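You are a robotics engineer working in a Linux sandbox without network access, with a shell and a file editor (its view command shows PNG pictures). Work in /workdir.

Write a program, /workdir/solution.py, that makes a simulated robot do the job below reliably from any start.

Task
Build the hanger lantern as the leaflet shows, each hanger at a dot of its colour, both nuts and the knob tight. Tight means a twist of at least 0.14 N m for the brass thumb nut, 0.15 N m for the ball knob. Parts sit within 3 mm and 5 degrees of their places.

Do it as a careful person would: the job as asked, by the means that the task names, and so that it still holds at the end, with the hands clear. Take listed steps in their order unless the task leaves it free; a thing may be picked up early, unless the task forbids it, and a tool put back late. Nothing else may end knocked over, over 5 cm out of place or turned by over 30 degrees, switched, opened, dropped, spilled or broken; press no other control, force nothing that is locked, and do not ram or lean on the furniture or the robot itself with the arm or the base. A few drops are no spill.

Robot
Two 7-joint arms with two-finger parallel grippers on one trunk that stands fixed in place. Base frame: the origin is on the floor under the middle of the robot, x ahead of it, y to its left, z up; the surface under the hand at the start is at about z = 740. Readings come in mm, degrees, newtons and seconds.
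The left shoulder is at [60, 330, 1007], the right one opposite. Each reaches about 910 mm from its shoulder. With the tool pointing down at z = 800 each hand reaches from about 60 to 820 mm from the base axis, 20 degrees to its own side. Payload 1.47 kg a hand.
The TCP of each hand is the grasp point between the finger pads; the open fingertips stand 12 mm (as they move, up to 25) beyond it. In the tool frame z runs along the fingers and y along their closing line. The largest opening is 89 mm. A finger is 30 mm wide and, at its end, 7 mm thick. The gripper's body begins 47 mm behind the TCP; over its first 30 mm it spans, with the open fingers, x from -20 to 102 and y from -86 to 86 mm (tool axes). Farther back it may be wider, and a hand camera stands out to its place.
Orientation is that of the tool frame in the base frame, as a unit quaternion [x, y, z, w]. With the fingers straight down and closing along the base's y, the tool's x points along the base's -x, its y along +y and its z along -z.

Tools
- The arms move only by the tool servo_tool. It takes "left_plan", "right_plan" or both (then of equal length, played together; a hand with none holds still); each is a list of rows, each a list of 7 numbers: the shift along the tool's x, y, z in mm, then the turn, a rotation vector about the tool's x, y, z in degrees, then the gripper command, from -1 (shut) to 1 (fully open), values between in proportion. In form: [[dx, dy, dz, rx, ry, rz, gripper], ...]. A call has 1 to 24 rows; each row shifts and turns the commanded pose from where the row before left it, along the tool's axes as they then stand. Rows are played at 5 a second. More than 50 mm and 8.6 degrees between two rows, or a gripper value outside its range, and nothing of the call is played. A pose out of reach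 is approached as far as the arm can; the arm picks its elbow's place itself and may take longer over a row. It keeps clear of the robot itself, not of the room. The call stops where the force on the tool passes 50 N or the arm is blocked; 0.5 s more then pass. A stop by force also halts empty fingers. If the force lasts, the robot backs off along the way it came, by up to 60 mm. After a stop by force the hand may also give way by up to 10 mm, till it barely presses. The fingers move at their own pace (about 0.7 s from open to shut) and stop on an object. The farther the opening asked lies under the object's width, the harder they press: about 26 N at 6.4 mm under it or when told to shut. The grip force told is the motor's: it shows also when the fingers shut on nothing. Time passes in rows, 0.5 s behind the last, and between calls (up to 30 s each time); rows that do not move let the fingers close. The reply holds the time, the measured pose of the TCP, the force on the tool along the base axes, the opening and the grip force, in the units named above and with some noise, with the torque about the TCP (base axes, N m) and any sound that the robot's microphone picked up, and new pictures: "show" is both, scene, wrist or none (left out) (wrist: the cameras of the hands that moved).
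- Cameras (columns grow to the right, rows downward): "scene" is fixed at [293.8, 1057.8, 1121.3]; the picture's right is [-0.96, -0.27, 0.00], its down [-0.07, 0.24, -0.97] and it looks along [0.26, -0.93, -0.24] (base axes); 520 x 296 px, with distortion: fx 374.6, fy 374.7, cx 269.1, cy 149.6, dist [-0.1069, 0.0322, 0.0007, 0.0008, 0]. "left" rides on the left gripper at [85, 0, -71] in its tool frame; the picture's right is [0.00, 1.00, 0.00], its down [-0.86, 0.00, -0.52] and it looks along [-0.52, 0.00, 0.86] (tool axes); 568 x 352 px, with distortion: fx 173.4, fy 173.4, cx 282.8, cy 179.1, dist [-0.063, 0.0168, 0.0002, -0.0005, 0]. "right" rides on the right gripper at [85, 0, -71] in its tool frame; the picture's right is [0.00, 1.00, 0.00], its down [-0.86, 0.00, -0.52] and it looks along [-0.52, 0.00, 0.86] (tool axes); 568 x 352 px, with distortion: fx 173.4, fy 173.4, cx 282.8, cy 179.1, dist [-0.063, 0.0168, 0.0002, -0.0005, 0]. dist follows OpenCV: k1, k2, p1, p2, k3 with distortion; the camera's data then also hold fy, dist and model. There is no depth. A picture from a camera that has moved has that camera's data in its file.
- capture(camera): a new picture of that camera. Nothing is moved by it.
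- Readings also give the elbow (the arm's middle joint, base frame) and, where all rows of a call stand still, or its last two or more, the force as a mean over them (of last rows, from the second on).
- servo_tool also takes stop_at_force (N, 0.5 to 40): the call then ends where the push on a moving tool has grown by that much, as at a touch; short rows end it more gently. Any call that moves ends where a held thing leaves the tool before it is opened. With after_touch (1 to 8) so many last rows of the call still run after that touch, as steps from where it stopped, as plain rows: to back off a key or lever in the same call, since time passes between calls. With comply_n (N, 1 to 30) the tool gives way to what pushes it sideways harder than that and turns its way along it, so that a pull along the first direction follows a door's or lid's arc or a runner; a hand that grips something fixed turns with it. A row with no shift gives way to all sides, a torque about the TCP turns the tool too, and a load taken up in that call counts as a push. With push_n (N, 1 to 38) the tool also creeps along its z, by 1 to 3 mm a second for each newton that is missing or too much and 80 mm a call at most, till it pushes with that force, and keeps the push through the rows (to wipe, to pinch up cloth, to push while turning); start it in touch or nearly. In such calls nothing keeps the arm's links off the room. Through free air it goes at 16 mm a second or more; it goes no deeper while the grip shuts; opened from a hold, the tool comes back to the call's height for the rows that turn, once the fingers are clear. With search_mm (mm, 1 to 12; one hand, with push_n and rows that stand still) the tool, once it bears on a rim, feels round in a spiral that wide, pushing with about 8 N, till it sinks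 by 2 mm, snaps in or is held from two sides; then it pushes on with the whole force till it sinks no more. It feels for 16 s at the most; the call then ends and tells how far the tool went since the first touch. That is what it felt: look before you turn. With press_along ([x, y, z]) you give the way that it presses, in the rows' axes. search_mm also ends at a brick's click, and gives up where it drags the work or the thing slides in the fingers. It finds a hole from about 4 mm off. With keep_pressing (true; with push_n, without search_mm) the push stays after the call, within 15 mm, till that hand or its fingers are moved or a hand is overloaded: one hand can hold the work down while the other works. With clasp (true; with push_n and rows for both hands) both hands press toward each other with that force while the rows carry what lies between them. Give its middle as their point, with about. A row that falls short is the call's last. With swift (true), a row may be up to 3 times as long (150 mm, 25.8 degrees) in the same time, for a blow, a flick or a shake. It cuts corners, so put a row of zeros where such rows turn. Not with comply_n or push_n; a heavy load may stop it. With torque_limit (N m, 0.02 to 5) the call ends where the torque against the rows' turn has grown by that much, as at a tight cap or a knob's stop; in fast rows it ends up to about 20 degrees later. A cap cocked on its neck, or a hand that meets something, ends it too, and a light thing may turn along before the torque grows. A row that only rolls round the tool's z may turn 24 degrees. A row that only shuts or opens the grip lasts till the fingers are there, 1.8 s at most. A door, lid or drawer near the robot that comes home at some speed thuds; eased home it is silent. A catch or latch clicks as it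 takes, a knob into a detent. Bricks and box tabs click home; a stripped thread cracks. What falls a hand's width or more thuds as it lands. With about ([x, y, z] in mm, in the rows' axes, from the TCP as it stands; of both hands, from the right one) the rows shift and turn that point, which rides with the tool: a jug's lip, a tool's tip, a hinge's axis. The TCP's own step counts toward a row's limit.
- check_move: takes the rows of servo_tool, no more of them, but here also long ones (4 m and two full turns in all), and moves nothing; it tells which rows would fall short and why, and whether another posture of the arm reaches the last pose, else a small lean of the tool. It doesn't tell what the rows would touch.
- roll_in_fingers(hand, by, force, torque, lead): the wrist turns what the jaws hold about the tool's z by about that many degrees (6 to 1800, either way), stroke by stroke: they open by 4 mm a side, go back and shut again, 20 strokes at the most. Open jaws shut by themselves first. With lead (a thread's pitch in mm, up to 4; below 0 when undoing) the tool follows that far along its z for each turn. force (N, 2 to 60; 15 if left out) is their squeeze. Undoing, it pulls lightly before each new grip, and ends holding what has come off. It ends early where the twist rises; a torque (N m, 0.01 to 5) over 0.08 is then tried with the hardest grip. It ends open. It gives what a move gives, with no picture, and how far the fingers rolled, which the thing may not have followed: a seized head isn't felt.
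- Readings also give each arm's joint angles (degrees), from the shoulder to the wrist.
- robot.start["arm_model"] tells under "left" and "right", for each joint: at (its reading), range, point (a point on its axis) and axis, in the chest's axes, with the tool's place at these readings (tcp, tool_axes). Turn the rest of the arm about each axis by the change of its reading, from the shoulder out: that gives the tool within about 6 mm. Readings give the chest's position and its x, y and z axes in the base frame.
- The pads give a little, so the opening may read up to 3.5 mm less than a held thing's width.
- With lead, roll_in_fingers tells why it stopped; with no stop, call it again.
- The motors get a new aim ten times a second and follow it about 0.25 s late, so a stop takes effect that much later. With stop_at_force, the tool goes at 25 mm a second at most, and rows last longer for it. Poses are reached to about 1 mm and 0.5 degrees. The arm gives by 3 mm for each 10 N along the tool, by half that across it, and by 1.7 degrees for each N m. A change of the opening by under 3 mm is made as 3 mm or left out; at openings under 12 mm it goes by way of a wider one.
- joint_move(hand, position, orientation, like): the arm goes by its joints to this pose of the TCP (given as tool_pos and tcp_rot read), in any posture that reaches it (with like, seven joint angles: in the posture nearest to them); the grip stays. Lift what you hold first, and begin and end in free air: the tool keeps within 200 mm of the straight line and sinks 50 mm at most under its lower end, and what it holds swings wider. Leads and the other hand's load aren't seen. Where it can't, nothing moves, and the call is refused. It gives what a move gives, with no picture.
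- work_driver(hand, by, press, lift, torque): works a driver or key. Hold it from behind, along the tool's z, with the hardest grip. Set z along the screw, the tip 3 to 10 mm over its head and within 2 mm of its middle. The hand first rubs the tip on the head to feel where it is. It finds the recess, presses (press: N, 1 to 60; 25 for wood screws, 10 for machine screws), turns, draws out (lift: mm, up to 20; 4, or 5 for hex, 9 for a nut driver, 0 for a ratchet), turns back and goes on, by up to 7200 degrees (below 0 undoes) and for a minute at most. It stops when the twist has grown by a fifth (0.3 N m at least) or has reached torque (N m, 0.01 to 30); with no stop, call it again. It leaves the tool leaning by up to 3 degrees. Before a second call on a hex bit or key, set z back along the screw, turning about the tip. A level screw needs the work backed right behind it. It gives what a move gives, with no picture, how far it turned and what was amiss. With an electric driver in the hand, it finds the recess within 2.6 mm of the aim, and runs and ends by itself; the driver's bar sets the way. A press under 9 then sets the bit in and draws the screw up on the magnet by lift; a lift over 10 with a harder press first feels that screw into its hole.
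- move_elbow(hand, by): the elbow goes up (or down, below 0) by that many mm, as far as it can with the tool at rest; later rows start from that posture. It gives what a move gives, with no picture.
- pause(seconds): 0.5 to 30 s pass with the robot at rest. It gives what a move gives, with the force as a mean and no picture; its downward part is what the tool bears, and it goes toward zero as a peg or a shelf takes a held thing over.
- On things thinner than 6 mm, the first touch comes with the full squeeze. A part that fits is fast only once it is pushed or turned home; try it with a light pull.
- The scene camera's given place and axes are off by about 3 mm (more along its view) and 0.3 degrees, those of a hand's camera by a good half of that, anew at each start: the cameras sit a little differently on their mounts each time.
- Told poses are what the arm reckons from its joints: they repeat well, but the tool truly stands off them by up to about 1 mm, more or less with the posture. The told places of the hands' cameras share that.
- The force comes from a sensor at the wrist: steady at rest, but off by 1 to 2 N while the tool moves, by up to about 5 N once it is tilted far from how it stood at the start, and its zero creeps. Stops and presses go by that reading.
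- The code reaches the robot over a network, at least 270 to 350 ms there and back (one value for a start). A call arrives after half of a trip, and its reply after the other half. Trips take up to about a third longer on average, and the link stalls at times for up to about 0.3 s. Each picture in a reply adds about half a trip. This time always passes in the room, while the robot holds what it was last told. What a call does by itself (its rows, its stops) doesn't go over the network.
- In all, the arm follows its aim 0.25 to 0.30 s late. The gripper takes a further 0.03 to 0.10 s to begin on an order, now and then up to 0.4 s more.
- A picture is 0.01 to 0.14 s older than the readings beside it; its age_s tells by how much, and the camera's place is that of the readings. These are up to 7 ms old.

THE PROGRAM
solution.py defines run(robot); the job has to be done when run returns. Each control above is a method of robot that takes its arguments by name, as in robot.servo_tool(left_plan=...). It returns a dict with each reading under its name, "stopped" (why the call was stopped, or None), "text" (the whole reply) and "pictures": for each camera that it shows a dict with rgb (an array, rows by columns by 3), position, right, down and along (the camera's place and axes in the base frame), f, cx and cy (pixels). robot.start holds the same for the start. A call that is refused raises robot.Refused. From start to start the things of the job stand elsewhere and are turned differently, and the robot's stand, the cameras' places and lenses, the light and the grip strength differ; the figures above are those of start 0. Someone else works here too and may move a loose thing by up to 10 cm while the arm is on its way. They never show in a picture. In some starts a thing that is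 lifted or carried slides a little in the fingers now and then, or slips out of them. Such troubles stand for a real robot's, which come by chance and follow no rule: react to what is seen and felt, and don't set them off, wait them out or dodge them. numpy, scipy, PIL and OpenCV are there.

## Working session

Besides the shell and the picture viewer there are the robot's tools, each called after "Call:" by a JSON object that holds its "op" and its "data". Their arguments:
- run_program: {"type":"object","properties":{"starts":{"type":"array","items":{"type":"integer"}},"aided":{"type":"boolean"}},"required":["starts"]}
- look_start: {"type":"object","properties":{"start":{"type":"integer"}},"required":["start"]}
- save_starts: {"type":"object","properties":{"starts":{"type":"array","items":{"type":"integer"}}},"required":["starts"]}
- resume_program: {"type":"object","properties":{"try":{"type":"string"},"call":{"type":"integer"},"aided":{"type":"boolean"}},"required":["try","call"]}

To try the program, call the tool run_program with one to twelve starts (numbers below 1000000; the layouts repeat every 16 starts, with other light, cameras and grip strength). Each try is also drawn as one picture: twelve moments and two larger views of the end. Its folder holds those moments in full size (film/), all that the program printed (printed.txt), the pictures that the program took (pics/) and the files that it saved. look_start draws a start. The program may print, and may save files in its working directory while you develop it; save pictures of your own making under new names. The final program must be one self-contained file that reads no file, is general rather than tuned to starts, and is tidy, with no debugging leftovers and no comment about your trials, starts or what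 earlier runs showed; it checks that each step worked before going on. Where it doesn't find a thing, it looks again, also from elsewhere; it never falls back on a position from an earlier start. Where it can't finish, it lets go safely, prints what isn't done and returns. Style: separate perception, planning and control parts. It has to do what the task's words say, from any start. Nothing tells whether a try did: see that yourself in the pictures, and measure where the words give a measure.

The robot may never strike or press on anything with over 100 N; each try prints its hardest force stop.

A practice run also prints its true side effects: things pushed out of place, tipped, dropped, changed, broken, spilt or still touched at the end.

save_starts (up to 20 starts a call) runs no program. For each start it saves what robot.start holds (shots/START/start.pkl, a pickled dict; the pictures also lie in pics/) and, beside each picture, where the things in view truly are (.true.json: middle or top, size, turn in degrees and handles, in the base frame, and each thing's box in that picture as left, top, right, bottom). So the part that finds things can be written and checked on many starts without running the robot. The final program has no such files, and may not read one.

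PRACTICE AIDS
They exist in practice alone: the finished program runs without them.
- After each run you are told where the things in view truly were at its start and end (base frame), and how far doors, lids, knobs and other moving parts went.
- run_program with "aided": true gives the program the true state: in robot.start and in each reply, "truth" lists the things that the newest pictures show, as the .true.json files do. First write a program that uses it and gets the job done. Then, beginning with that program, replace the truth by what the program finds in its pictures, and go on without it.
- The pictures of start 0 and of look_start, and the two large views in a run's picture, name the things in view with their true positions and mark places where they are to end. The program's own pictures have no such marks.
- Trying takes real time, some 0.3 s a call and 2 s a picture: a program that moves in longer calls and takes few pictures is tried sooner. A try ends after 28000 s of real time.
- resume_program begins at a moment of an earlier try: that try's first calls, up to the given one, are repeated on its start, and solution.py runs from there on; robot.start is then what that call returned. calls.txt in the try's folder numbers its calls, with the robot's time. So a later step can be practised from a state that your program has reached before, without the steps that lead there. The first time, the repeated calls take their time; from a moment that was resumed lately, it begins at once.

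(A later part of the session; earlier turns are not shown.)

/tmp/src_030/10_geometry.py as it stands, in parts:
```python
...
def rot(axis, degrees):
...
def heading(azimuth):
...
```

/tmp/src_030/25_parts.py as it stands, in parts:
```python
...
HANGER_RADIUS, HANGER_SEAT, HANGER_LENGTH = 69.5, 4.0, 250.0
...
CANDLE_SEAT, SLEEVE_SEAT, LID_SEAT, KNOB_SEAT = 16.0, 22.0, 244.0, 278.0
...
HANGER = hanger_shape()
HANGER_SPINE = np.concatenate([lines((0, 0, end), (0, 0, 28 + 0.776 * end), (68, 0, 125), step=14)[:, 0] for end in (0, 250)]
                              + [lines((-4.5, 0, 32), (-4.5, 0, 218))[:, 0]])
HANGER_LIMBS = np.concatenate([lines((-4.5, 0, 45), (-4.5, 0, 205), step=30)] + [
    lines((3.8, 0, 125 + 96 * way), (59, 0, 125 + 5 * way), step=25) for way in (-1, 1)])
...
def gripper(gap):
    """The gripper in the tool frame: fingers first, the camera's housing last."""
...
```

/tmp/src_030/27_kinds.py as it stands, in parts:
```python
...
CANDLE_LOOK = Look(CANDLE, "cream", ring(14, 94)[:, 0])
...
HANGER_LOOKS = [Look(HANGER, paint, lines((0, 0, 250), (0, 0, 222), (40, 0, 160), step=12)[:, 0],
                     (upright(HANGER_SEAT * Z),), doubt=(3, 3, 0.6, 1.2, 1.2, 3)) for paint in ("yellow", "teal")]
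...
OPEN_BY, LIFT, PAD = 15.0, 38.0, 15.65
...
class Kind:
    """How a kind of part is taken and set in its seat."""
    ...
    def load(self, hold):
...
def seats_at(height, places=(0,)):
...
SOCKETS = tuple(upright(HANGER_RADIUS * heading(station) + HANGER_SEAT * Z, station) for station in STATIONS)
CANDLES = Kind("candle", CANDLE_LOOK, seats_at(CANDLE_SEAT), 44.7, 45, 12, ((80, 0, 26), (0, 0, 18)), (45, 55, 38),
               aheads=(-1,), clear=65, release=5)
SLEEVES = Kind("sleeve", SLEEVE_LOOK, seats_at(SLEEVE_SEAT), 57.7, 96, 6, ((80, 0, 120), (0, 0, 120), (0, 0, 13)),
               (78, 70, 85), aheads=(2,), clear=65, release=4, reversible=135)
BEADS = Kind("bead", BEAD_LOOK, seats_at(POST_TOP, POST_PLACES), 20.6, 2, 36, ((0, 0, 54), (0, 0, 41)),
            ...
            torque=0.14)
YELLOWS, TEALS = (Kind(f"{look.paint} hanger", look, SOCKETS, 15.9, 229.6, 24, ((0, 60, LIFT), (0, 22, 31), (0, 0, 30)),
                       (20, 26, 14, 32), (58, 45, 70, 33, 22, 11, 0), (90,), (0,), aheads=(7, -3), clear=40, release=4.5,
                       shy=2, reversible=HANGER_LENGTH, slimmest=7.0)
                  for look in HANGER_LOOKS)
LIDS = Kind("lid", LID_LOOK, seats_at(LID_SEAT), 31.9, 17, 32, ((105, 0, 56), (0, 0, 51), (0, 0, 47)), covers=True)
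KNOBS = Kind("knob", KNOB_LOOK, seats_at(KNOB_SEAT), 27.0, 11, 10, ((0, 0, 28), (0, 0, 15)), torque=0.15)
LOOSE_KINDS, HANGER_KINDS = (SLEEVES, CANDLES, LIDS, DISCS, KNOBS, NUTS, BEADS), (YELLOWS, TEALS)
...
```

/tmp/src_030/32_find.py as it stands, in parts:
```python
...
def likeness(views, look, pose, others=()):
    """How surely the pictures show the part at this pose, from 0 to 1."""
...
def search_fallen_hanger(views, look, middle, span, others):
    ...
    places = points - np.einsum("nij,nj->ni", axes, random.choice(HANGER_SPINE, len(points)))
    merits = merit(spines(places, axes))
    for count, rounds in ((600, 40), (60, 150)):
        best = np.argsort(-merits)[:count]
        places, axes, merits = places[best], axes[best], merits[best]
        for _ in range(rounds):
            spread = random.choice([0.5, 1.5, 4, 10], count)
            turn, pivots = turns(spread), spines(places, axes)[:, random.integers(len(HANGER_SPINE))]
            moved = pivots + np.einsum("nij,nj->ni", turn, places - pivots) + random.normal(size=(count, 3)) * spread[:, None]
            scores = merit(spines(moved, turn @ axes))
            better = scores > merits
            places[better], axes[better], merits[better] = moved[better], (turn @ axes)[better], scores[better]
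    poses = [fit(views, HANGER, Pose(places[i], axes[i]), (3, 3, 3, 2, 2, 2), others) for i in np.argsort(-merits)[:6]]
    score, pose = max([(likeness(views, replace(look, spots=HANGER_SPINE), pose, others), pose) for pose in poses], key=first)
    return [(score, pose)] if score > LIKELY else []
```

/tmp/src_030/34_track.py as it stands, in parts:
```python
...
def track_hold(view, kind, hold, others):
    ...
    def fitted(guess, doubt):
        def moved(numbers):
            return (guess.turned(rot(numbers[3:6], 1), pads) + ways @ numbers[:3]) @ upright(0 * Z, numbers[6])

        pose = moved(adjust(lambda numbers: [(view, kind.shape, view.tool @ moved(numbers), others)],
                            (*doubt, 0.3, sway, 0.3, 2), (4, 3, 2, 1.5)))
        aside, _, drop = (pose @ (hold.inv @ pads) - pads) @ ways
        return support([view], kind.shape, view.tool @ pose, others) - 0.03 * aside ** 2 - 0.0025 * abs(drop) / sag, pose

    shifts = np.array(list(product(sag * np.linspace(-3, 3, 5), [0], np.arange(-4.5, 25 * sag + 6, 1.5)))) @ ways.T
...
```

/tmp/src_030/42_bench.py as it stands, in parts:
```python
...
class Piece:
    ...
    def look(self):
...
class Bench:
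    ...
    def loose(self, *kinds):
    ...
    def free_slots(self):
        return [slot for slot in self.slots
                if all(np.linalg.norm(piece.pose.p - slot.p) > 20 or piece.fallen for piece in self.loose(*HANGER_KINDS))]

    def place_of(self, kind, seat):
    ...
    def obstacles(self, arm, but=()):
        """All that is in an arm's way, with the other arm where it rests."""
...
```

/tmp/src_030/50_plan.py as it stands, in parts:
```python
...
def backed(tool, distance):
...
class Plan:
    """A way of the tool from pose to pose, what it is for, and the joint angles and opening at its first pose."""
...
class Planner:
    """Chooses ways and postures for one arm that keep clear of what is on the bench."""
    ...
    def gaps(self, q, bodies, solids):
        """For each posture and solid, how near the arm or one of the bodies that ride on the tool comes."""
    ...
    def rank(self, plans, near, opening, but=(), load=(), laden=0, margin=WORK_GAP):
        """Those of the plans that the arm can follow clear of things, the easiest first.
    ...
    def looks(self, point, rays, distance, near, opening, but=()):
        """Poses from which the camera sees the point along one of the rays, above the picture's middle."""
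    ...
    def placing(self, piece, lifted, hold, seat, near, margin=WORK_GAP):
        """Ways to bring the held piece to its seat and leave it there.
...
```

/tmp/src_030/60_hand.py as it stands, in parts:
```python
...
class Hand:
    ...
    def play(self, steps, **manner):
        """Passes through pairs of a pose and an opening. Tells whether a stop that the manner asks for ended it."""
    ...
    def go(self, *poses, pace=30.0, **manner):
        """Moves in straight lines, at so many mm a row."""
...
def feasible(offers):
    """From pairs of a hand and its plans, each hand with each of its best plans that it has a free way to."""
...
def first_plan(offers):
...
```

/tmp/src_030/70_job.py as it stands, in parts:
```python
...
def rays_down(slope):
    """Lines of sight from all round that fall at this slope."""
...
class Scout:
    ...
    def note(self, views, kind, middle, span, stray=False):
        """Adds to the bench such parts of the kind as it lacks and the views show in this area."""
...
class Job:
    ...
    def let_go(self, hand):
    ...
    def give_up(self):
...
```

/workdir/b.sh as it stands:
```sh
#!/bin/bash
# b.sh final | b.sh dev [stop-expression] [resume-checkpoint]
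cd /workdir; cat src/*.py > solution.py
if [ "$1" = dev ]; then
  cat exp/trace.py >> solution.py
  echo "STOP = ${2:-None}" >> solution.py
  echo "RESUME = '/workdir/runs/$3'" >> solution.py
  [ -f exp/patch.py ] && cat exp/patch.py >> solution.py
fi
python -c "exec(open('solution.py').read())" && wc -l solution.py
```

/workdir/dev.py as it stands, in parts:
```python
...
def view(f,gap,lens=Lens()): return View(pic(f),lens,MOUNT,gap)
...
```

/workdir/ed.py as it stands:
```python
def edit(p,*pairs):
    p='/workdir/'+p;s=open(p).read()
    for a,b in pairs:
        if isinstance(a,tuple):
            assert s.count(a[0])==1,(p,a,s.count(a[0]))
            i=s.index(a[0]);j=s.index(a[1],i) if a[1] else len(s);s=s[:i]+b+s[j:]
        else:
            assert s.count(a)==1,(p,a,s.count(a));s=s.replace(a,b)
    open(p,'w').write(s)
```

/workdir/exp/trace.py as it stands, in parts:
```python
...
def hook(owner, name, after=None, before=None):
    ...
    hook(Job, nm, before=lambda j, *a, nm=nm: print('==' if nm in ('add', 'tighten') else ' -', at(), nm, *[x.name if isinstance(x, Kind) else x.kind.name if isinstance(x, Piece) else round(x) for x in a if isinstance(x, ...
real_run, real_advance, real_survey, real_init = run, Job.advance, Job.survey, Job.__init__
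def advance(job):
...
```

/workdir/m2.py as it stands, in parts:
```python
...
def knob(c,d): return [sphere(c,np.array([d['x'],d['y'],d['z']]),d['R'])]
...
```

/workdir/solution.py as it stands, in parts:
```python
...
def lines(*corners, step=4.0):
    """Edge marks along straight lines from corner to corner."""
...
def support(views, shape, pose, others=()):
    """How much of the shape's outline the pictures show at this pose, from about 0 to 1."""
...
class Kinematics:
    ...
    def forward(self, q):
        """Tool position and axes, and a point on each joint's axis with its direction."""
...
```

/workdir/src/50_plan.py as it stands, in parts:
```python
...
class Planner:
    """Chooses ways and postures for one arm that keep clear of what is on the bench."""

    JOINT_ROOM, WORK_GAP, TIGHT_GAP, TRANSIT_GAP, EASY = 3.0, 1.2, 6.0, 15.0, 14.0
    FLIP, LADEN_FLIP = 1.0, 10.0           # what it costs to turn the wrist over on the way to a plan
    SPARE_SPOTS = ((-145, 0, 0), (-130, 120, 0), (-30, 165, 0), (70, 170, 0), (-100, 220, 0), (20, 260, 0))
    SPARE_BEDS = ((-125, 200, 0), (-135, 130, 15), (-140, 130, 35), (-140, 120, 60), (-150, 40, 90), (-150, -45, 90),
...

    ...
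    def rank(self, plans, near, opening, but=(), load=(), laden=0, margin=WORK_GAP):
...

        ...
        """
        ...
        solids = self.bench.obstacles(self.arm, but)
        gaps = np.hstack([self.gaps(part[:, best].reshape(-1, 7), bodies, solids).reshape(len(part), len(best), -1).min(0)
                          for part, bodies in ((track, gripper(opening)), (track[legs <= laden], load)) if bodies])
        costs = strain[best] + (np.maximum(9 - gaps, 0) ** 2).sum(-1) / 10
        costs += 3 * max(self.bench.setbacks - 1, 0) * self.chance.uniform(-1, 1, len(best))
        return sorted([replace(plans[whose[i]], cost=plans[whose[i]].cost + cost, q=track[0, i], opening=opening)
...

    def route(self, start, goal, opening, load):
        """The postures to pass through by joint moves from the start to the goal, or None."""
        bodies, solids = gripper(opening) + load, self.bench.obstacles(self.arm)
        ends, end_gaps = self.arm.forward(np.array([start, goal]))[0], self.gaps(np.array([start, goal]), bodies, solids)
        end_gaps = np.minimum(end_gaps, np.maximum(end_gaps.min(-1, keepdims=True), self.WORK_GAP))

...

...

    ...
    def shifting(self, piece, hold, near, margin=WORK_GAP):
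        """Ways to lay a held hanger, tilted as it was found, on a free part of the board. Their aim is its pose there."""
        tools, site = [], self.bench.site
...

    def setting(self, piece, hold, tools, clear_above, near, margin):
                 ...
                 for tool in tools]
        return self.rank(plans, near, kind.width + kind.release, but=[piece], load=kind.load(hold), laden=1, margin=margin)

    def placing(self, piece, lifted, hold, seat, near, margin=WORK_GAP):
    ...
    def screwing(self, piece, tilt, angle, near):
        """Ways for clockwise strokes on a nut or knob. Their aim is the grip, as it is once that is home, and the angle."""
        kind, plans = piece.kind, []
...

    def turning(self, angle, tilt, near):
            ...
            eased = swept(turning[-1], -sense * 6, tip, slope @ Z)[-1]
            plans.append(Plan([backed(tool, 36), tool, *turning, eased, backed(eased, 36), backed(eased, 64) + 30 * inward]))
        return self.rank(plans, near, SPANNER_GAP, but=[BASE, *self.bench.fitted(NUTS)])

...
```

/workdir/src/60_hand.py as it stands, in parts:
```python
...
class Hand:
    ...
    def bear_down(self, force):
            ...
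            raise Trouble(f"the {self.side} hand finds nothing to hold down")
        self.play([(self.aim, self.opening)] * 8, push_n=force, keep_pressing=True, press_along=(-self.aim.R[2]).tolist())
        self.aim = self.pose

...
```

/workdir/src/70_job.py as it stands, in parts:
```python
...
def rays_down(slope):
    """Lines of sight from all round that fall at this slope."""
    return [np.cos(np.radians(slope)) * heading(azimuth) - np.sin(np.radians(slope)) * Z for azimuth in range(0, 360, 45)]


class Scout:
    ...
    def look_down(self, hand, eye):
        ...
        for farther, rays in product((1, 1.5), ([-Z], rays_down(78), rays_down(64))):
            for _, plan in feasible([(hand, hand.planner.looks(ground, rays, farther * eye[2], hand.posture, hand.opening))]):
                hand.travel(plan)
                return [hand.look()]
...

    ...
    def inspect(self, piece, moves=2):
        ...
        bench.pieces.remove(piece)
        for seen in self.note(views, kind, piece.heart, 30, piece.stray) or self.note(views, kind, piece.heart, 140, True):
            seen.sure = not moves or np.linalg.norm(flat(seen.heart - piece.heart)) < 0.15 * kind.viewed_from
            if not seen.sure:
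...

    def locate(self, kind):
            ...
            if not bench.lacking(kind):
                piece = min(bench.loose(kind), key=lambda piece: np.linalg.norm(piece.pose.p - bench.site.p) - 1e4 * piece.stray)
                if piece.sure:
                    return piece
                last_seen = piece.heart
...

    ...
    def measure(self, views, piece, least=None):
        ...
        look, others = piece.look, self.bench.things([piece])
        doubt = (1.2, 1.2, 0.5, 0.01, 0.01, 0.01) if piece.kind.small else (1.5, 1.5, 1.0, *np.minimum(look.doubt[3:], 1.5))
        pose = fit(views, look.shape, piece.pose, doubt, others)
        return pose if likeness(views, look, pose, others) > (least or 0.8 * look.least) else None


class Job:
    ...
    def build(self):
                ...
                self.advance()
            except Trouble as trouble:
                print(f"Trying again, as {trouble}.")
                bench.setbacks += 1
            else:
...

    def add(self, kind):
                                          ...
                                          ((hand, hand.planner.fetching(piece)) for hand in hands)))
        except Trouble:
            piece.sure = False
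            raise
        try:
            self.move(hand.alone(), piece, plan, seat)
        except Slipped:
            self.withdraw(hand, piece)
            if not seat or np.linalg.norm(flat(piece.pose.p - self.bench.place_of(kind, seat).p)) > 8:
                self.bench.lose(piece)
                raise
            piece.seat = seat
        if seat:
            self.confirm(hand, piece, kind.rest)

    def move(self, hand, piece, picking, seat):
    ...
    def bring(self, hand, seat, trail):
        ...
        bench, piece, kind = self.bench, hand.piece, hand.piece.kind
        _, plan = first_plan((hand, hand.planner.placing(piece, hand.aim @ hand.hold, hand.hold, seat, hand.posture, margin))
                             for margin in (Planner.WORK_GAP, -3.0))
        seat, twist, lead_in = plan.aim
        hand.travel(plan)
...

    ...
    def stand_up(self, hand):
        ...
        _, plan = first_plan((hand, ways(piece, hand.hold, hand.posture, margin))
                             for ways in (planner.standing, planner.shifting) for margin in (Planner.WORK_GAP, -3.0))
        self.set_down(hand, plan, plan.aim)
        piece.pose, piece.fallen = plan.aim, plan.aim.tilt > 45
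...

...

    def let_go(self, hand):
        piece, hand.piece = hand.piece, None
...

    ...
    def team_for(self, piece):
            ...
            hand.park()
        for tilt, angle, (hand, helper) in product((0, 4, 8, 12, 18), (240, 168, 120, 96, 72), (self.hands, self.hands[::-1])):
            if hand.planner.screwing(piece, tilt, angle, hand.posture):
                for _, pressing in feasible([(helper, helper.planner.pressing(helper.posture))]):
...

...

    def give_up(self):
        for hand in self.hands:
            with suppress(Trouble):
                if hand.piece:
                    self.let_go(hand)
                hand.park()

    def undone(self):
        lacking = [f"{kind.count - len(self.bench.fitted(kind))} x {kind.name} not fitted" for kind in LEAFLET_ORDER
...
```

```bash
cd /workdir && cat > /tmp/e.py <<'E'
import sys;sys.path.insert(0,'/workdir')
from ed import edit
s=open('/workdir/src/10_geometry.py').read().rstrip('\n')+'\n';open('/workdir/src/10_geometry.py','w').write(s)
edit('src/25_parts.py',(('HANGER_SPINE = np.concatenate','HANGER_LIMBS ='),
'''HANGER_SPINE = np.concatenate([lines((0, 0, end), (0, 0, 28 + 0.776 * end), (68, 0, 125), step=14) for end in (0, 250)]
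                              + [lines((-4.5, 0, 32), (-4.5, 0, 218))])[:, 0]
'''))
edit('src/27_kinds.py',(('YELLOWS, TEALS = (Kind','LIDS = Kind'),
'''YELLOWS, TEALS = (
    Kind(f"{look.paint} hanger", look, SOCKETS, 15.9, 229.6, 24, ((0, 60, LIFT), (0, 22, 31), (0, 0, 30)),
         leans=(20, 26, 14, 32), low_leans=(58, 45, 70, 33, 22, 11, 0), sides=(90,), turns=(0,), aheads=(7, -3),
         clear=40, release=4.5, shy=2, reversible=HANGER_LENGTH, slimmest=7.0) for look in HANGER_LOOKS)
'''),
('''CANDLES = Kind("candle", CANDLE_LOOK, seats_at(CANDLE_SEAT), 44.7, 45, 12, ((80, 0, 26), (0, 0, 18)), (45, 55, 38),
               aheads=(-1,), clear=65, release=5)''','''CANDLES = Kind("candle", CANDLE_LOOK, seats_at(CANDLE_SEAT), 44.7, 45, 12, ((80, 0, 26), (0, 0, 18)),
               leans=(45, 55, 38), aheads=(-1,), clear=65, release=5)'''),
('               (78, 70, 85), aheads=(2,)','               leans=(78, 70, 85), aheads=(2,)'))
edit('src/32_find.py',
('''            moved = pivots + np.einsum("nij,nj->ni", turn, places - pivots) + random.normal(size=(count, 3)) * spread[:, None]
''','''            shifts = random.normal(size=(count, 3)) * spread[:, None]
            moved = pivots + np.einsum("nij,nj->ni", turn, places - pivots) + shifts
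'''),
('''    score, pose = max([(likeness(views, replace(look, spots=HANGER_SPINE), pose, others), pose) for pose in poses], key=first)
''','''    whole = replace(look, spots=HANGER_SPINE)
    score, pose = max([(likeness(views, whole, pose, others), pose) for pose in poses], key=first)
'''))
edit('src/34_track.py',
('''        return support([view], kind.shape, view.tool @ pose, others) - 0.03 * aside ** 2 - 0.0025 * abs(drop) / sag, pose
''','''        unlikely = 0.03 * aside ** 2 + 0.0025 * abs(drop) / sag
        return support([view], kind.shape, view.tool @ pose, others) - unlikely, pose
'''))
edit('src/42_bench.py',
('''        return [slot for slot in self.slots
                if all(np.linalg.norm(piece.pose.p - slot.p) > 20 or piece.fallen for piece in self.loose(*HANGER_KINDS))]
''','''        feet = [piece.pose.p for piece in self.loose(*HANGER_KINDS) if not piece.fallen]
        return [slot for slot in self.slots if all(np.linalg.norm(foot - slot.p) > 20 for foot in feet)]
'''))
edit('src/50_plan.py',
('''        gaps = np.hstack([self.gaps(part[:, best].reshape(-1, 7), bodies, solids).reshape(len(part), len(best), -1).min(0)
                          for part, bodies in ((track, gripper(opening)), (track[legs <= laden], load)) if bodies])
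''','''        gaps = np.hstack([
            self.gaps(part[:, best].reshape(-1, 7), bodies, solids).reshape(len(part), len(best), -1).min(0)
            for part, bodies in ((track, gripper(opening)), (track[legs <= laden], load)) if bodies])
'''),
('''        bodies, solids = gripper(opening) + load, self.bench.obstacles(self.arm)
        ends, end_gaps = self.arm.forward(np.array([start, goal]))[0], self.gaps(np.array([start, goal]), bodies, solids)
''','''        bodies, solids, both = gripper(opening) + load, self.bench.obstacles(self.arm), np.array([start, goal])
        ends, end_gaps = self.arm.forward(both)[0], self.gaps(both, bodies, solids)
'''),
('"""Ways to lay a held hanger, tilted as it was found, on a free part of the board. Their aim is its pose there."""',
 '"""Ways to lay a held hanger, tilted as it was found, on free board. Their aim is its pose there."""'),
('''        return self.rank(plans, near, kind.width + kind.release, but=[piece], load=kind.load(hold), laden=1, margin=margin)
''','''        return self.rank(plans, near, kind.width + kind.release, [piece], kind.load(hold), laden=1, margin=margin)
'''),
('"""Ways for clockwise strokes on a nut or knob. Their aim is the grip, as it is once that is home, and the angle."""',
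 '"""Ways for clockwise strokes on a nut or knob. Their aim is the grip on it when it is home, and the angle."""'),
('''            plans.append(Plan([backed(tool, 36), tool, *turning, eased, backed(eased, 36), backed(eased, 64) + 30 * inward]))
''','''            way_out = [eased, backed(eased, 36), backed(eased, 64) + 30 * inward]
            plans.append(Plan([backed(tool, 36), tool, *turning, *way_out]))
'''))
edit('src/60_hand.py',
('''        self.play([(self.aim, self.opening)] * 8, push_n=force, keep_pressing=True, press_along=(-self.aim.R[2]).tolist())
''','''        down = (-self.aim.R[2]).tolist()
        self.play([(self.aim, self.opening)] * 8, push_n=force, keep_pressing=True, press_along=down)
'''))
edit('src/70_job.py',
('''    return [np.cos(np.radians(slope)) * heading(azimuth) - np.sin(np.radians(slope)) * Z for azimuth in range(0, 360, 45)]
''','''    return [rot(Z, azimuth) @ rot(Y, slope) @ X for azimuth in range(0, 360, 45)]
'''),
('''            for _, plan in feasible([(hand, hand.planner.looks(ground, rays, farther * eye[2], hand.posture, hand.opening))]):
''','''            plans = hand.planner.looks(ground, rays, farther * eye[2], hand.posture, hand.opening)
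            for _, plan in feasible([(hand, plans)]):
'''),
('''        for seen in self.note(views, kind, piece.heart, 30, piece.stray) or self.note(views, kind, piece.heart, 140, True):
''','''        found = self.note(views, kind, piece.heart, 30, piece.stray) or self.note(views, kind, piece.heart, 140, True)
        for seen in found:
'''),
('''                piece = min(bench.loose(kind), key=lambda piece: np.linalg.norm(piece.pose.p - bench.site.p) - 1e4 * piece.stray)
''','''                piece = min(bench.loose(kind),
                            key=lambda piece: (not piece.stray, np.linalg.norm(piece.pose.p - bench.site.p)))
'''),
('''        doubt = (1.2, 1.2, 0.5, 0.01, 0.01, 0.01) if piece.kind.small else (1.5, 1.5, 1.0, *np.minimum(look.doubt[3:], 1.5))
''','''        doubt = ((1.2, 1.2, 0.5, 0.01, 0.01, 0.01) if piece.kind.small
                 else (1.5, 1.5, 1.0, *np.minimum(look.doubt[3:], 1.5)))
'''),
('''        _, plan = first_plan((hand, hand.planner.placing(piece, hand.aim @ hand.hold, hand.hold, seat, hand.posture, margin))
                             for margin in (Planner.WORK_GAP, -3.0))
''','''        ways = partial(hand.planner.placing, piece, hand.aim @ hand.hold, hand.hold, seat, hand.posture)
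        _, plan = first_plan((hand, ways(margin)) for margin in Planner.MARGINS)
'''),
('''                             for ways in (planner.standing, planner.shifting) for margin in (Planner.WORK_GAP, -3.0))
''','''                             for ways in (planner.standing, planner.shifting) for margin in Planner.MARGINS)
'''),
('''        for tilt, angle, (hand, helper) in product((0, 4, 8, 12, 18), (240, 168, 120, 96, 72), (self.hands, self.hands[::-1])):
''','''        teams = self.hands, self.hands[::-1]
        for tilt, angle, (hand, helper) in product((0, 4, 8, 12, 18), (240, 168, 120, 96, 72), teams):
'''),
(('''        except Trouble:
            if not hand.piece:
                raise
            with suppress(OutOfReach):''','''    def let_go(self, hand):'''),
'''        except Trouble:
            if not hand.piece:
                raise
            self.ground(hand)
        piece.stray = True
        self.let_go(hand)

    def ground(self, hand):
        """Lowers the held part onto whatever is under it."""
        with suppress(OutOfReach):
            hand.go(hand.aim - 400 * Z, pace=4, stop_at_force=3)
        hand.piece.pose = hand.pose @ hand.hold

'''),
('''    def give_up(self):
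        for hand in self.hands:
            with suppress(Trouble):
                if hand.piece:
                    self.let_go(hand)
''','''    def give_up(self):
        """Sets down what is still held, and takes the hands away."""
        for hand in self.hands:
            with suppress(Trouble):
                if hand.piece:
                    self.ground(hand)
                    self.let_go(hand)
'''),
('''    except Trouble as trouble:
        job.give_up()
''','''    except Exception as trouble:          # whatever it was, the hands have to end safely
        job.give_up()
'''))
edit('src/50_plan.py',('''    FLIP, LADEN_FLIP =''','''    MARGINS = (WORK_GAP, -3.0)             # with a part in the hand, a way that grazes something is better than none
    FLIP, LADEN_FLIP ='''))
E
python /tmp/e.py && ./b.sh final && awk 'length>120' solution.py | wc -l; python - <<'E'
exec(open('/workdir/solution.py').read())
print(np.allclose(rays_down(55),[np.cos(np.radians(55)) * heading(a) - np.sin(np.radians(55)) * Z for a in range(0, 360, 45)]), HANGER_SPINE.shape, YELLOWS.leans, YELLOWS.sides, YELLOWS.turns, CANDLES.leans)
E
```

```text
2267 solution.py
0
True (30, 3) (20, 26, 14, 32) (90,) (0,) (45, 55, 38)
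```

```bash
cd /workdir && python - <<'E'
from ed import edit
edit('exp/trace.py',("real_run, real_advance,","hook(Job, 'give_up', before=lambda j: print(traceback.format_exc()))\nreal_run, real_advance,"))
E
./b.sh dev None
```

```text
2377 solution.py
```

Call:
{"op": "run_program", "data": {"starts": [17,25,52,58,56,59,60,63], "aided": true}}

```text
start 17: the program ran to its end; ended at 1389 s after 679 calls; force stops 0; side effects: none; picture: runs/031_start17/film.png
truly, at the start (base frame, mm): battery candle middle [340.0, 73.0, 799.0], turned 90.0 degrees; frosted sleeve middle [617.0, 210.0, 816.0], turned -90.0 degrees; wooden bead middle [477.0, 164.0, 757.0], turned 107.0 degrees; wooden bead middle [357.0, 169.0, 757.0], turned -78.0 degrees; slotted disc middle [417.0, 353.0, 790.0], turned -90.0 degrees; yellow hanger middle [403.0, -220.0, 877.0], turned 0.0 degrees; teal hanger middle [403.0, -275.0, 877.0], turned 0.0 degrees; yellow hanger middle [403.0, -330.0, 877.0], turned 0.0 degrees; teal hanger middle [403.0, -385.0, 877.0], turned 0.0 degrees; yellow hanger middle [543.0, -220.0, 877.0], turned 0.0 degrees; teal hanger middle [543.0, -275.0, 877.0], turned 0.0 degrees; yellow hanger middle [543.0, -330.0, 877.0], turned 0.0 degrees; teal hanger middle [543.0, -385.0, 877.0], turned 0.0 degrees; tin lid middle [592.0, 353.0, 766.0], turned -90.0 degrees; brass thumb nut middle [502.0, 230.0, 755.0], turned -90.0 degrees; brass thumb nut middle [420.0, 160.0, 755.0], turned -176.0 degrees
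truly, at the end (base frame, mm): battery candle middle [519.0, 4.0, 815.0], turned 47.0 degrees; frosted sleeve middle [518.0, 4.0, 838.0], turned -13.0 degrees; slotted disc middle [518.0, 5.0, 1004.0], turned -88.0 degrees; yellow hanger middle [474.0, 102.0, 878.0], turned 115.0 degrees; teal hanger middle [556.0, 105.0, 878.0], turned 70.0 degrees; yellow hanger middle [563.0, -93.0, 878.0], turned -65.0 degrees; teal hanger middle [481.0, -96.0, 878.0], turned -110.0 degrees; yellow hanger middle [421.0, -40.0, 878.0], turned -155.0 degrees; teal hanger middle [619.0, -33.0, 878.0], turned -20.0 degrees; yellow hanger middle [616.0, 49.0, 878.0], turned 25.0 degrees; teal hanger middle [418.0, 42.0, 878.0], turned 160.0 degrees; tin lid middle [518.0, 5.0, 1010.0], turned -133.0 degrees; ball knob middle [518.0, 5.0, 1042.0], turned 122.0 degrees
The lantern is built.
END #679 1389s real 2914

start 25: the program ran to its end; ended at 1393 s after 668 calls; force stops 0; side effects: none; picture: runs/031_start25/film.png
truly, at the start (base frame, mm): battery candle middle [427.0, 223.0, 799.0], turned -177.0 degrees; frosted sleeve middle [722.0, 271.0, 816.0], turned 89.0 degrees; wooden bead middle [631.0, 273.0, 757.0], turned 99.0 degrees; wooden bead middle [383.0, 157.0, 757.0], turned -34.0 degrees; slotted disc middle [459.0, 452.0, 790.0], turned -89.0 degrees; yellow hanger middle [453.0, -170.0, 877.0], turned 0.0 degrees; teal hanger middle [453.0, -225.0, 877.0], turned 0.0 degrees; yellow hanger middle [453.0, -280.0, 877.0], turned 0.0 degrees; teal hanger middle [453.0, -335.0, 877.0], turned 0.0 degrees; yellow hanger middle [593.0, -170.0, 877.0], turned 0.0 degrees; teal hanger middle [593.0, -225.0, 877.0], turned 0.0 degrees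; yellow hanger middle [593.0, -280.0, 877.0], turned 0.0 degrees; teal hanger middle [593.0, -335.0, 877.0], turned 0.0 degrees; tin lid middle [642.0, 403.0, 766.0], turned -90.0 degrees; brass thumb nut middle [476.0, 230.0, 755.0], turned -156.0 degrees; brass thumb nut middle [480.0, 175.0, 755.0], turned 54.0 degrees
truly, at the end (base frame, mm): frosted sleeve middle [569.0, 57.0, 838.0], turned 74.0 degrees; slotted disc middle [569.0, 57.0, 1004.0], turned -88.0 degrees; yellow hanger middle [524.0, 154.0, 878.0], turned 114.0 degrees; teal hanger middle [607.0, 157.0, 877.0], turned 70.0 degrees; yellow hanger middle [613.0, -41.0, 878.0], turned -65.0 degrees; teal hanger middle [532.0, -44.0, 878.0], turned -110.0 degrees; yellow hanger middle [472.0, 12.0, 878.0], turned -156.0 degrees; teal hanger middle [669.0, 19.0, 878.0], turned -21.0 degrees; yellow hanger middle [667.0, 101.0, 878.0], turned 24.0 degrees; teal hanger middle [469.0, 94.0, 878.0], turned 159.0 degrees; tin lid middle [569.0, 57.0, 1010.0], turned -123.0 degrees; ball knob middle [569.0, 57.0, 1042.0], turned 163.0 degrees; primer spray can middle [230.0, -660.0, 1311.0], turned 180.0 degrees
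The lantern is built.
END #668 1392s real 2834

start 52: the program ran to its end; ended at 1744 s after 759 calls; force stops 0; side effects: none; picture: runs/031_start52/film.png
truly, at the start (base frame, mm): battery candle middle [518.0, 336.0, 799.0], turned 83.0 degrees; frosted sleeve middle [820.0, 299.0, 816.0], turned 79.0 degrees; wooden bead middle [571.0, 351.0, 757.0], turned -70.0 degrees; wooden bead middle [502.0, 199.0, 757.0], turned 101.0 degrees; slotted disc middle [567.0, 453.0, 790.0], turned -90.0 degrees; yellow hanger middle [553.0, -120.0, 877.0], turned 0.0 degrees; teal hanger middle [553.0, -175.0, 877.0], turned 0.0 degrees; yellow hanger middle [553.0, -230.0, 877.0], turned 0.0 degrees; teal hanger middle [553.0, -285.0, 877.0], turned 0.0 degrees; yellow hanger middle [693.0, -120.0, 877.0], turned 0.0 degrees; teal hanger middle [693.0, -175.0, 877.0], turned 0.0 degrees; yellow hanger middle [693.0, -230.0, 877.0], turned 0.0 degrees; teal hanger middle [693.0, -285.0, 877.0], turned 0.0 degrees; tin lid middle [742.0, 453.0, 766.0], turned -90.0 degrees; brass thumb nut middle [638.0, 314.0, 755.0], turned 170.0 degrees; brass thumb nut middle [564.0, 254.0, 755.0], turned -76.0 degrees
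truly, at the end (base frame, mm): frosted sleeve middle [668.0, 106.0, 838.0], turned 81.0 degrees; slotted disc middle [669.0, 107.0, 1004.0], turned -88.0 degrees; yellow hanger middle [624.0, 204.0, 878.0], turned 115.0 degrees; teal hanger middle [706.0, 207.0, 878.0], turned 70.0 degrees; yellow hanger middle [713.0, 9.0, 878.0], turned -66.0 degrees; teal hanger middle [631.0, 6.0, 878.0], turned -110.0 degrees; yellow hanger middle [572.0, 62.0, 878.0], turned -156.0 degrees; teal hanger middle [769.0, 69.0, 878.0], turned -21.0 degrees; yellow hanger middle [766.0, 151.0, 877.0], turned 25.0 degrees; teal hanger middle [568.0, 143.0, 878.0], turned 160.0 degrees; tin lid middle [669.0, 107.0, 1010.0], turned -124.0 degrees; ball knob middle [669.0, 107.0, 1042.0], turned 23.0 degrees; primer spray can middle [330.0, -610.0, 1311.0], turned -180.0 degrees; mug middle [310.0, -620.0, 895.0], turned 20.0 degrees
The lantern is built.
END #759 1744s real 3650

start 58: the program ran to its end; ended at 1347 s after 648 calls; force stops 0; side effects: none; picture: runs/031_start58/film.png
truly, at the start (base frame, mm): battery candle middle [394.0, 144.0, 799.0], turned -47.0 degrees; frosted sleeve middle [678.0, 147.0, 816.0], turned 88.0 degrees; wooden bead middle [425.0, 35.0, 757.0], turned 104.0 degrees; wooden bead middle [491.0, 95.0, 757.0], turned 29.0 degrees; slotted disc middle [433.0, 326.0, 790.0], turned -124.0 degrees; yellow hanger middle [453.0, -270.0, 877.0], turned 0.0 degrees; teal hanger middle [453.0, -325.0, 877.0], turned 0.0 degrees; yellow hanger middle [453.0, -380.0, 877.0], turned 0.0 degrees; teal hanger middle [453.0, -435.0, 877.0], turned 0.0 degrees; yellow hanger middle [593.0, -270.0, 877.0], turned 0.0 degrees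; teal hanger middle [593.0, -325.0, 877.0], turned 0.0 degrees; yellow hanger middle [593.0, -380.0, 877.0], turned 0.0 degrees; teal hanger middle [593.0, -435.0, 877.0], turned 0.0 degrees; tin lid middle [665.0, 331.0, 766.0], turned 89.0 degrees; brass thumb nut middle [490.0, 192.0, 755.0], turned -98.0 degrees; brass thumb nut middle [562.0, 115.0, 755.0], turned 77.0 degrees
truly, at the end (base frame, mm): frosted sleeve middle [569.0, -45.0, 838.0], turned 90.0 degrees; slotted disc middle [570.0, -44.0, 1004.0], turned -88.0 degrees; yellow hanger middle [524.0, 53.0, 878.0], turned 114.0 degrees; teal hanger middle [606.0, 57.0, 878.0], turned 70.0 degrees; yellow hanger middle [614.0, -142.0, 878.0], turned -66.0 degrees; teal hanger middle [532.0, -144.0, 878.0], turned -110.0 degrees; yellow hanger middle [472.0, -89.0, 878.0], turned -155.0 degrees; teal hanger middle [670.0, -82.0, 877.0], turned -20.0 degrees; yellow hanger middle [667.0, 1.0, 877.0], turned 25.0 degrees; teal hanger middle [469.0, -7.0, 878.0], turned 160.0 degrees; tin lid middle [570.0, -44.0, 1010.0], turned 47.0 degrees; ball knob middle [570.0, -44.0, 1042.0], turned -178.0 degrees
The lantern is built.
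END #648 1347s real 2797

start 56: the program ran to its end; ended at 1619 s after 756 calls; force stops 0; side effects: none; picture: runs/031_start56/film.png
truly, at the start (base frame, mm): battery candle middle [419.0, 196.0, 799.0], turned 118.0 degrees; frosted sleeve middle [667.0, 310.0, 816.0], turned -90.0 degrees; wooden bead middle [456.0, 317.0, 757.0], turned 129.0 degrees; wooden bead middle [359.0, 284.0, 750.0], turned -89.0 degrees; slotted disc middle [467.0, 453.0, 790.0], turned -90.0 degrees; yellow hanger middle [453.0, -120.0, 877.0], turned 0.0 degrees; teal hanger middle [453.0, -175.0, 877.0], turned 0.0 degrees; yellow hanger middle [453.0, -230.0, 877.0], turned 0.0 degrees; teal hanger middle [453.0, -285.0, 877.0], turned 0.0 degrees; yellow hanger middle [593.0, -120.0, 877.0], turned 0.0 degrees; teal hanger middle [593.0, -175.0, 877.0], turned 0.0 degrees; yellow hanger middle [593.0, -230.0, 877.0], turned 0.0 degrees; teal hanger middle [593.0, -285.0, 877.0], turned 0.0 degrees; tin lid middle [642.0, 453.0, 766.0], turned -90.0 degrees; brass thumb nut middle [552.0, 330.0, 755.0], turned -90.0 degrees; brass thumb nut middle [575.0, 271.0, 755.0], turned -63.0 degrees
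truly, at the end (base frame, mm): frosted sleeve middle [567.0, 105.0, 838.0], turned -28.0 degrees; wooden bead middle [565.0, 150.0, 963.0], turned 163.0 degrees; slotted disc middle [567.0, 105.0, 1004.0], turned -88.0 degrees; yellow hanger middle [523.0, 202.0, 878.0], turned 115.0 degrees; teal hanger middle [467.0, 142.0, 877.0], turned 160.0 degrees; yellow hanger middle [612.0, 7.0, 878.0], turned -65.0 degrees; teal hanger middle [530.0, 4.0, 878.0], turned -110.0 degrees; yellow hanger middle [470.0, 60.0, 878.0], turned -155.0 degrees; teal hanger middle [605.0, 205.0, 878.0], turned 70.0 degrees; yellow hanger middle [665.0, 149.0, 878.0], turned 25.0 degrees; teal hanger middle [668.0, 67.0, 878.0], turned -20.0 degrees; tin lid middle [567.0, 105.0, 1010.0], turned -133.0 degrees; ball knob middle [567.0, 105.0, 1042.0], turned -50.0 degrees; primer spray can middle [230.0, -610.0, 1311.0], turned 180.0 degrees; lantern base middle [568.0, 105.0, 870.0], turned -88.0 degrees
Trying again, as no arm reaches there clear of other things.
Trying again, as the right hand touched something on its way.
The lantern is built.
END #755 1618s real 3087

start 59: the program ran to its end; ended at 2032 s after 934 calls; force stops 0; side effects: none; picture: runs/031_start59/film.png
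truly, at the start (base frame, mm): battery candle middle [527.0, 310.0, 799.0], turned -90.0 degrees; frosted sleeve middle [767.0, 310.0, 816.0], turned -90.0 degrees; wooden bead middle [479.0, 186.0, 757.0], turned 28.0 degrees; wooden bead middle [535.0, 254.0, 757.0], turned -66.0 degrees; slotted disc middle [519.0, 494.0, 789.0], turned -39.0 degrees; yellow hanger middle [553.0, -120.0, 877.0], turned 0.0 degrees; teal hanger middle [553.0, -175.0, 877.0], turned 0.0 degrees; yellow hanger middle [553.0, -230.0, 877.0], turned 0.0 degrees; teal hanger middle [553.0, -285.0, 877.0], turned 0.0 degrees; yellow hanger middle [693.0, -120.0, 877.0], turned 0.0 degrees; teal hanger middle [693.0, -175.0, 877.0], turned 0.0 degrees; yellow hanger middle [693.0, -230.0, 877.0], turned 0.0 degrees; teal hanger middle [693.0, -285.0, 877.0], turned 0.0 degrees; tin lid middle [742.0, 453.0, 766.0], turned -90.0 degrees; brass thumb nut middle [590.0, 337.0, 755.0], turned -65.0 degrees; brass thumb nut middle [652.0, 275.0, 755.0], turned -90.0 degrees
truly, at the end (base frame, mm): frosted sleeve middle [669.0, 106.0, 838.0], turned -88.0 degrees; slotted disc middle [669.0, 106.0, 1004.0], turned -88.0 degrees; yellow hanger middle [624.0, 203.0, 878.0], turned 115.0 degrees; teal hanger middle [706.0, 206.0, 878.0], turned 70.0 degrees; yellow hanger middle [714.0, 9.0, 878.0], turned -65.0 degrees; teal hanger middle [632.0, 5.0, 877.0], turned -110.0 degrees; yellow hanger middle [572.0, 61.0, 878.0], turned -155.0 degrees; teal hanger middle [770.0, 69.0, 878.0], turned -20.0 degrees; yellow hanger middle [766.0, 151.0, 878.0], turned 25.0 degrees; teal hanger middle [569.0, 143.0, 878.0], turned 160.0 degrees; tin lid middle [669.0, 105.0, 1010.0], turned -118.0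 degrees; ball knob middle [681.0, 233.0, 762.0], turned -41.0 degrees; primer spray can middle [330.0, -610.0, 1311.0], turned 180.0 degrees; black spray paint can middle [230.0, -630.0, 1311.0], turned -165.0 degrees; mug middle [310.0, -620.0, 895.0], turned 20.0 degrees
Trying again, as a knob is not to be seen.
Trying again, as no arm reaches there clear of other things.
Traceback (most recent call last):
  File "solution.py", line 2263, in run
  File "solution.py", line 1947, in build
<run_path>.Trouble: the work does not get on
Stopped, as the work does not get on. Not done: 1 x knob not fitted.
END #934 2032s real 3398

start 60: the program ran to its end; ended at 1455 s after 691 calls; force stops 0; side effects: none; picture: runs/031_start60/film.png
truly, at the start (base frame, mm): battery candle middle [435.0, 151.0, 799.0], turned 1.0 degrees; frosted sleeve middle [717.0, 260.0, 816.0], turned -90.0 degrees; wooden bead middle [595.0, 296.0, 757.0], turned -62.0 degrees; wooden bead middle [636.0, 288.0, 757.0], turned -28.0 degrees; slotted disc middle [517.0, 403.0, 790.0], turned -90.0 degrees; yellow hanger middle [503.0, -170.0, 877.0], turned 0.0 degrees; teal hanger middle [503.0, -225.0, 877.0], turned 0.0 degrees; yellow hanger middle [503.0, -280.0, 877.0], turned 0.0 degrees; teal hanger middle [503.0, -335.0, 877.0], turned 0.0 degrees; yellow hanger middle [643.0, -170.0, 877.0], turned 0.0 degrees; teal hanger middle [643.0, -225.0, 877.0], turned 0.0 degrees; yellow hanger middle [643.0, -280.0, 877.0], turned 0.0 degrees; teal hanger middle [643.0, -335.0, 877.0], turned 0.0 degrees; tin lid middle [705.0, 437.0, 766.0], turned 169.0 degrees; brass thumb nut middle [616.0, 229.0, 755.0], turned -109.0 degrees; brass thumb nut middle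 [537.0, 177.0, 755.0], turned -125.0 degrees
truly, at the end (base frame, mm): frosted sleeve middle [618.0, 54.0, 838.0], turned -103.0 degrees; wooden bead middle [616.0, 101.0, 963.0], turned -76.0 degrees; slotted disc middle [618.0, 54.0, 1004.0], turned -89.0 degrees; yellow hanger middle [574.0, 152.0, 878.0], turned 114.0 degrees; teal hanger middle [656.0, 155.0, 878.0], turned 69.0 degrees; yellow hanger middle [662.0, -43.0, 878.0], turned -65.0 degrees; teal hanger middle [580.0, -45.0, 878.0], turned -111.0 degrees; yellow hanger middle [521.0, 11.0, 878.0], turned -156.0 degrees; teal hanger middle [719.0, 17.0, 878.0], turned -21.0 degrees; yellow hanger middle [716.0, 99.0, 878.0], turned 25.0 degrees; teal hanger middle [518.0, 92.0, 878.0], turned 159.0 degrees; tin lid middle [619.0, 55.0, 1010.0], turned 126.0 degrees; ball knob middle [618.0, 54.0, 1042.0], turned 4.0 degrees; primer spray can middle [280.0, -660.0, 1311.0], turned 180.0 degrees
The lantern is built.
END #691 1455s real 2978

start 63: the program ran to its end; ended at 1467 s after 662 calls; force stops 0; side effects: none; picture: runs/031_start63/film.png
truly, at the start (base frame, mm): battery candle middle [423.0, 5.0, 799.0], turned 89.0 degrees; frosted sleeve middle [671.0, 142.0, 816.0], turned -78.0 degrees; wooden bead middle [452.0, 114.0, 757.0], turned -158.0 degrees; wooden bead middle [432.0, 169.0, 757.0], turned -169.0 degrees; slotted disc middle [435.0, 351.0, 790.0], turned -6.0 degrees; yellow hanger middle [453.0, -270.0, 877.0], turned 0.0 degrees; teal hanger middle [453.0, -325.0, 877.0], turned 0.0 degrees; yellow hanger middle [453.0, -380.0, 877.0], turned 0.0 degrees; teal hanger middle [453.0, -435.0, 877.0], turned 0.0 degrees; yellow hanger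 middle [593.0, -270.0, 877.0], turned 0.0 degrees; teal hanger middle [593.0, -325.0, 877.0], turned 0.0 degrees; yellow hanger middle [593.0, -380.0, 877.0], turned 0.0 degrees; teal hanger middle [593.0, -435.0, 877.0], turned 0.0 degrees; tin lid middle [642.0, 303.0, 766.0], turned -90.0 degrees; brass thumb nut middle [507.0, 142.0, 755.0], turned 57.0 degrees; brass thumb nut middle [552.0, 125.0, 755.0], turned -90.0 degrees
truly, at the end (base frame, mm): frosted sleeve middle [568.0, -46.0, 838.0], turned -76.0 degrees; slotted disc middle [569.0, -47.0, 1004.0], turned -89.0 degrees; yellow hanger middle [525.0, 52.0, 878.0], turned 114.0 degrees; teal hanger middle [607.0, 54.0, 878.0], turned 69.0 degrees; yellow hanger middle [613.0, -144.0, 878.0], turned -66.0 degrees; teal hanger middle [531.0, -146.0, 878.0], turned -111.0 degrees; yellow hanger middle [471.0, -90.0, 878.0], turned -156.0 degrees; teal hanger middle [669.0, -85.0, 878.0], turned -21.0 degrees; yellow hanger middle [667.0, -2.0, 878.0], turned 24.0 degrees; teal hanger middle [469.0, -8.0, 878.0], turned 159.0 degrees; tin lid middle [569.0, -46.0, 1010.0], turned -118.0 degrees; ball knob middle [569.0, -47.0, 1042.0], turned -53.0 degrees
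The lantern is built.
END #662 1467s real 3024
```

```bash
cd /workdir; head -48 runs/031_start59/log.txt | grep -A1 "SEARCH teal" | cut -c1-120; n=$(grep -n "add knob" runs/031_start59/log.txt | head -1 | cut -d: -f1); tail -n +$n runs/031_start59/log.txt | grep -v "^   #" | sed 's/  */ /g' | cut -c1-120 | awk '/SEARCH/{s=$0; next} /^ 0\./{print s" =>"$0; next} {print}' | head -90
```

```text
  SEARCH teal 1 4 [658.  354.6 749.1] (250, 320) 0.9s 
      0.58 [699.5 304.2 750. ] y0.0 t0.0
== #609 1305s add knob
 - #609 1305s inspect knob [699.5 304.2 750. ] y0.0 t0.0 False
 SEARCH teal 61 2 [699.5 304.2 749.1] 140 0.9s  => 0.34 [680.3 230.5 744.6] y0.1 t3.7
 - #616 1319s inspect knob [680.3 230.5 744.6] y0.1 t3.7 True
 SEARCH teal 61 2 [681.5 229.4 749.1] 30 1.8s  => 0.46 [685.7 247.5 760.2] y-108.5 t80.7
Trying again, as no arm reaches there clear of other things.
== #622 1332s add knob
 - #622 1332s inspect knob [685.7 247.5 760.2] y-108.5 t80.7 True
 SEARCH teal 61 2 [679.5 224.6 749.1] 30 2.0s  => 0.48 [685.8 246.6 756.4] y-114.4 t67.0
Trying again, as no arm reaches there clear of other things.
== #626 1342s add knob
 - #626 1342s inspect knob [685.8 246.6 756.4] y-114.4 t67.0 True
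 SEARCH teal 61 2 [679. 225.5 749.1] 30 2.0s  => 0.44 [686.3 246.5 757.1] y-112.3 t69.7
 SEARCH teal 61 2 [679. 225.5 749.1] 140 2.0s  => 0.44 [686.3 246.5 757.1] y-112.3 t69.7
 SEARCH teal 61 1 [647.8 254.6 749.1] 130 1.0s  => 0.44 [685.6 246.6 758.2] y-108.1 t71.8
 SEARCH teal 61 1 [797.8 254.4 749.1] 130 1.0s  => 0.36 [681.1 246.7 753.9] y-97.7 t72.2
 SEARCH teal 61 1 [ 496.8 -365.1 740.1] 130 1.1s  => 0.32 [ 421.3 -485.8 758.6] y165.6 t90.3
 - #680 1461s inspect knob [ 421.3 -485.8 758.6] y165.6 t90.3 True
Trying again, as a knob is not to be seen.
== #688 1476s add knob
 SEARCH teal 61 1 [647.8 254.6 749.1] 130 1.0s  => 0.47 [685.4 246.6 758.3] y-108.0 t72.4
 - #695 1503s inspect knob [685.4 246.6 758.3] y-108.0 t72.4 True
 SEARCH teal 61 2 [678.7 224.7 749.1] 30 1.7s  => 0.43 [684.7 246.9 757.5] y-105.8 t73.4
Trying again, as no arm reaches there clear of other things.
== #702 1515s add knob
 - #702 1515s inspect knob [684.7 246.9 757.5] y-105.8 t73.4 True
 SEARCH teal 61 2 [679.5 224.5 749.1] 30 2.1s  => 0.45 [686.1 246.2 757.3] y-115.1 t71.1
Trying again, as no arm reaches there clear of other things.
== #706 1524s add knob
 - #706 1524s inspect knob [686.1 246.2 757.3] y-115.1 t71.1 True
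 SEARCH teal 61 2 [679. 224.6 749.1] 30 1.9s  => 0.46 [685.7 246.6 756.3] y-111.1 t67.5
 SEARCH teal 61 2 [679. 224.6 749.1] 140 2.0s  => 0.46 [685.7 246.6 756.3] y-111.1 t67.5
 SEARCH teal 61 1 [647.8 254.6 749.1] 130 1.1s  => 0.44 [685.6 246.6 755.4] y-104.2 t72.3
 SEARCH teal 61 1 [797.8 254.4 749.1] 130 1.0s  => 0.35 [684. 247.4 757.7] y-97.8 t70.6
 SEARCH teal 61 1 [ 496.8 -365.1 740.1] 130 1.1s  => 0.32 [ 423.6 -482. 751.3] y146.2 t91.0
 - #761 1644s inspect knob [ 423.6 -482. 751.3] y146.2 t91.0 True
Trying again, as a knob is not to be seen.
== #766 1656s add knob
 SEARCH teal 61 1 [647.8 254.6 749.1] 130 1.1s  => 0.45 [685.6 246.5 758.1] y-108.1 t72.0
 - #772 1676s inspect knob [685.6 246.5 758.1] y-108.1 t72.0 True
 SEARCH teal 61 2 [679. 224.7 749.1] 30 2.1s  => 0.44 [684.8 247.1 759. ] y-112.2 t78.4
Trying again, as no arm reaches there clear of other things.
== #779 1691s add knob
 - #779 1691s inspect knob [684.8 247.1 759. ] y-112.2 t78.4 True
 SEARCH teal 61 2 [679.5 224.2 749.1] 30 1.9s  => 0.44 [685.9 247.1 759.3] y-121.8 t78.3
Trying again, as no arm reaches there clear of other things.
== #784 1702s add knob
 - #784 1702s inspect knob [685.9 247.1 759.3] y-121.8 t78.3 True
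 SEARCH teal 61 2 [679.1 224.6 749.1] 30 1.9s  => 0.46 [685.5 247.5 761.3] y-78.9 t82.9
 SEARCH teal 61 2 [679.1 224.6 749.1] 140 2.0s  => 0.46 [685.5 247.5 761.3] y-78.9 t82.9
 SEARCH teal 61 1 [647.8 254.6 749.1] 130 1.0s  => 0.46 [685.9 246.9 757.6] y-108.4 t72.9
 SEARCH teal 61 1 [797.8 254.4 749.1] 130 1.0s  => 0.36 [683.5 247.1 758.6] y-90.4 t68.3
 SEARCH teal 61 1 [ 496.8 -365.1 740.1] 130 1.0s  => 0.39 [ 422. -484.7 758.8] y-36.9 t89.5
 - #841 1829s inspect knob [ 422. -484.7 758.8] y-36.9 t89.5 True
Trying again, as a knob is not to be seen.
== #848 1842s add knob
 SEARCH teal 61 1 [647.8 254.6 749.1] 130 1.2s  => 0.44 [685.2 246.9 757.7] y-108.2 t70.5
 - #855 1867s inspect knob [685.2 246.9 757.7] y-108.2 t70.5 True
 SEARCH teal 61 2 [678.7 225.3 749.1] 30 1.7s  => 0.43 [685.5 247.3 759.4] y-94.9 t79.2
Trying again, as no arm reaches there clear of other things.
== #862 1879s add knob
 - #862 1879s inspect knob [685.5 247.3 759.4] y-94.9 t79.2 True
 SEARCH teal 61 2 [679.4 224.5 749.1] 30 1.9s  => 0.45 [685.5 247. 758.1] y-108.8 t74.7
Trying again, as no arm reaches there clear of other things.
== #867 1892s add knob
 - #867 1892s inspect knob [685.5 247. 758.1] y-108.8 t74.7 True
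 SEARCH teal 61 2 [679.5 224.7 749.1] 30 1.6s  => 0.46 [685.7 246.8 758.2] y-108.8 t74.0
 SEARCH teal 61 2 [679.5 224.7 749.1] 140 1.8s  => 0.46 [685.7 246.8 758.2] y-108.8 t74.0
 SEARCH teal 61 1 [647.8 254.6 749.1] 130 1.0s  => 0.42 [686.9 246.2 754.6] y-111.7 t70.0
 SEARCH teal 61 1 [797.8 254.4 749.1] 130 1.0s  => 0.37 [679.9 246.7 753.2] y-90.4 t69.6
Trying again, as a knob is not to be seen.
== #922 2006s add knob
 SEARCH teal 61 1 [647.8 254.6 749.1] 130 0.9s  => 0.43 [685.2 246.6 758.1] y-108.0 t71.8
 - #927 2016s inspect knob [685.2 246.6 758.1] y-108.0 t71.8 True
 SEARCH teal 61 2 [678.9 224.7 749.1] 30 1.7s  => 0.45 [686. 246.4 756.1] y-111.9 t66.6
Trying again, as no arm reaches there clear of other things.
Traceback (most recent call last):
 File "solution.py", line 2263, in run
 job.build()
 ~~~~~~~~~^^
 File "solution.py", line 1947, in build
 raise Trouble("the work does not get on")
<run_path>.Trouble: the work does not get on

Stopped, as the work does not get on. Not done: 1 x knob not fitted.
END #934 2032s real 3398
```

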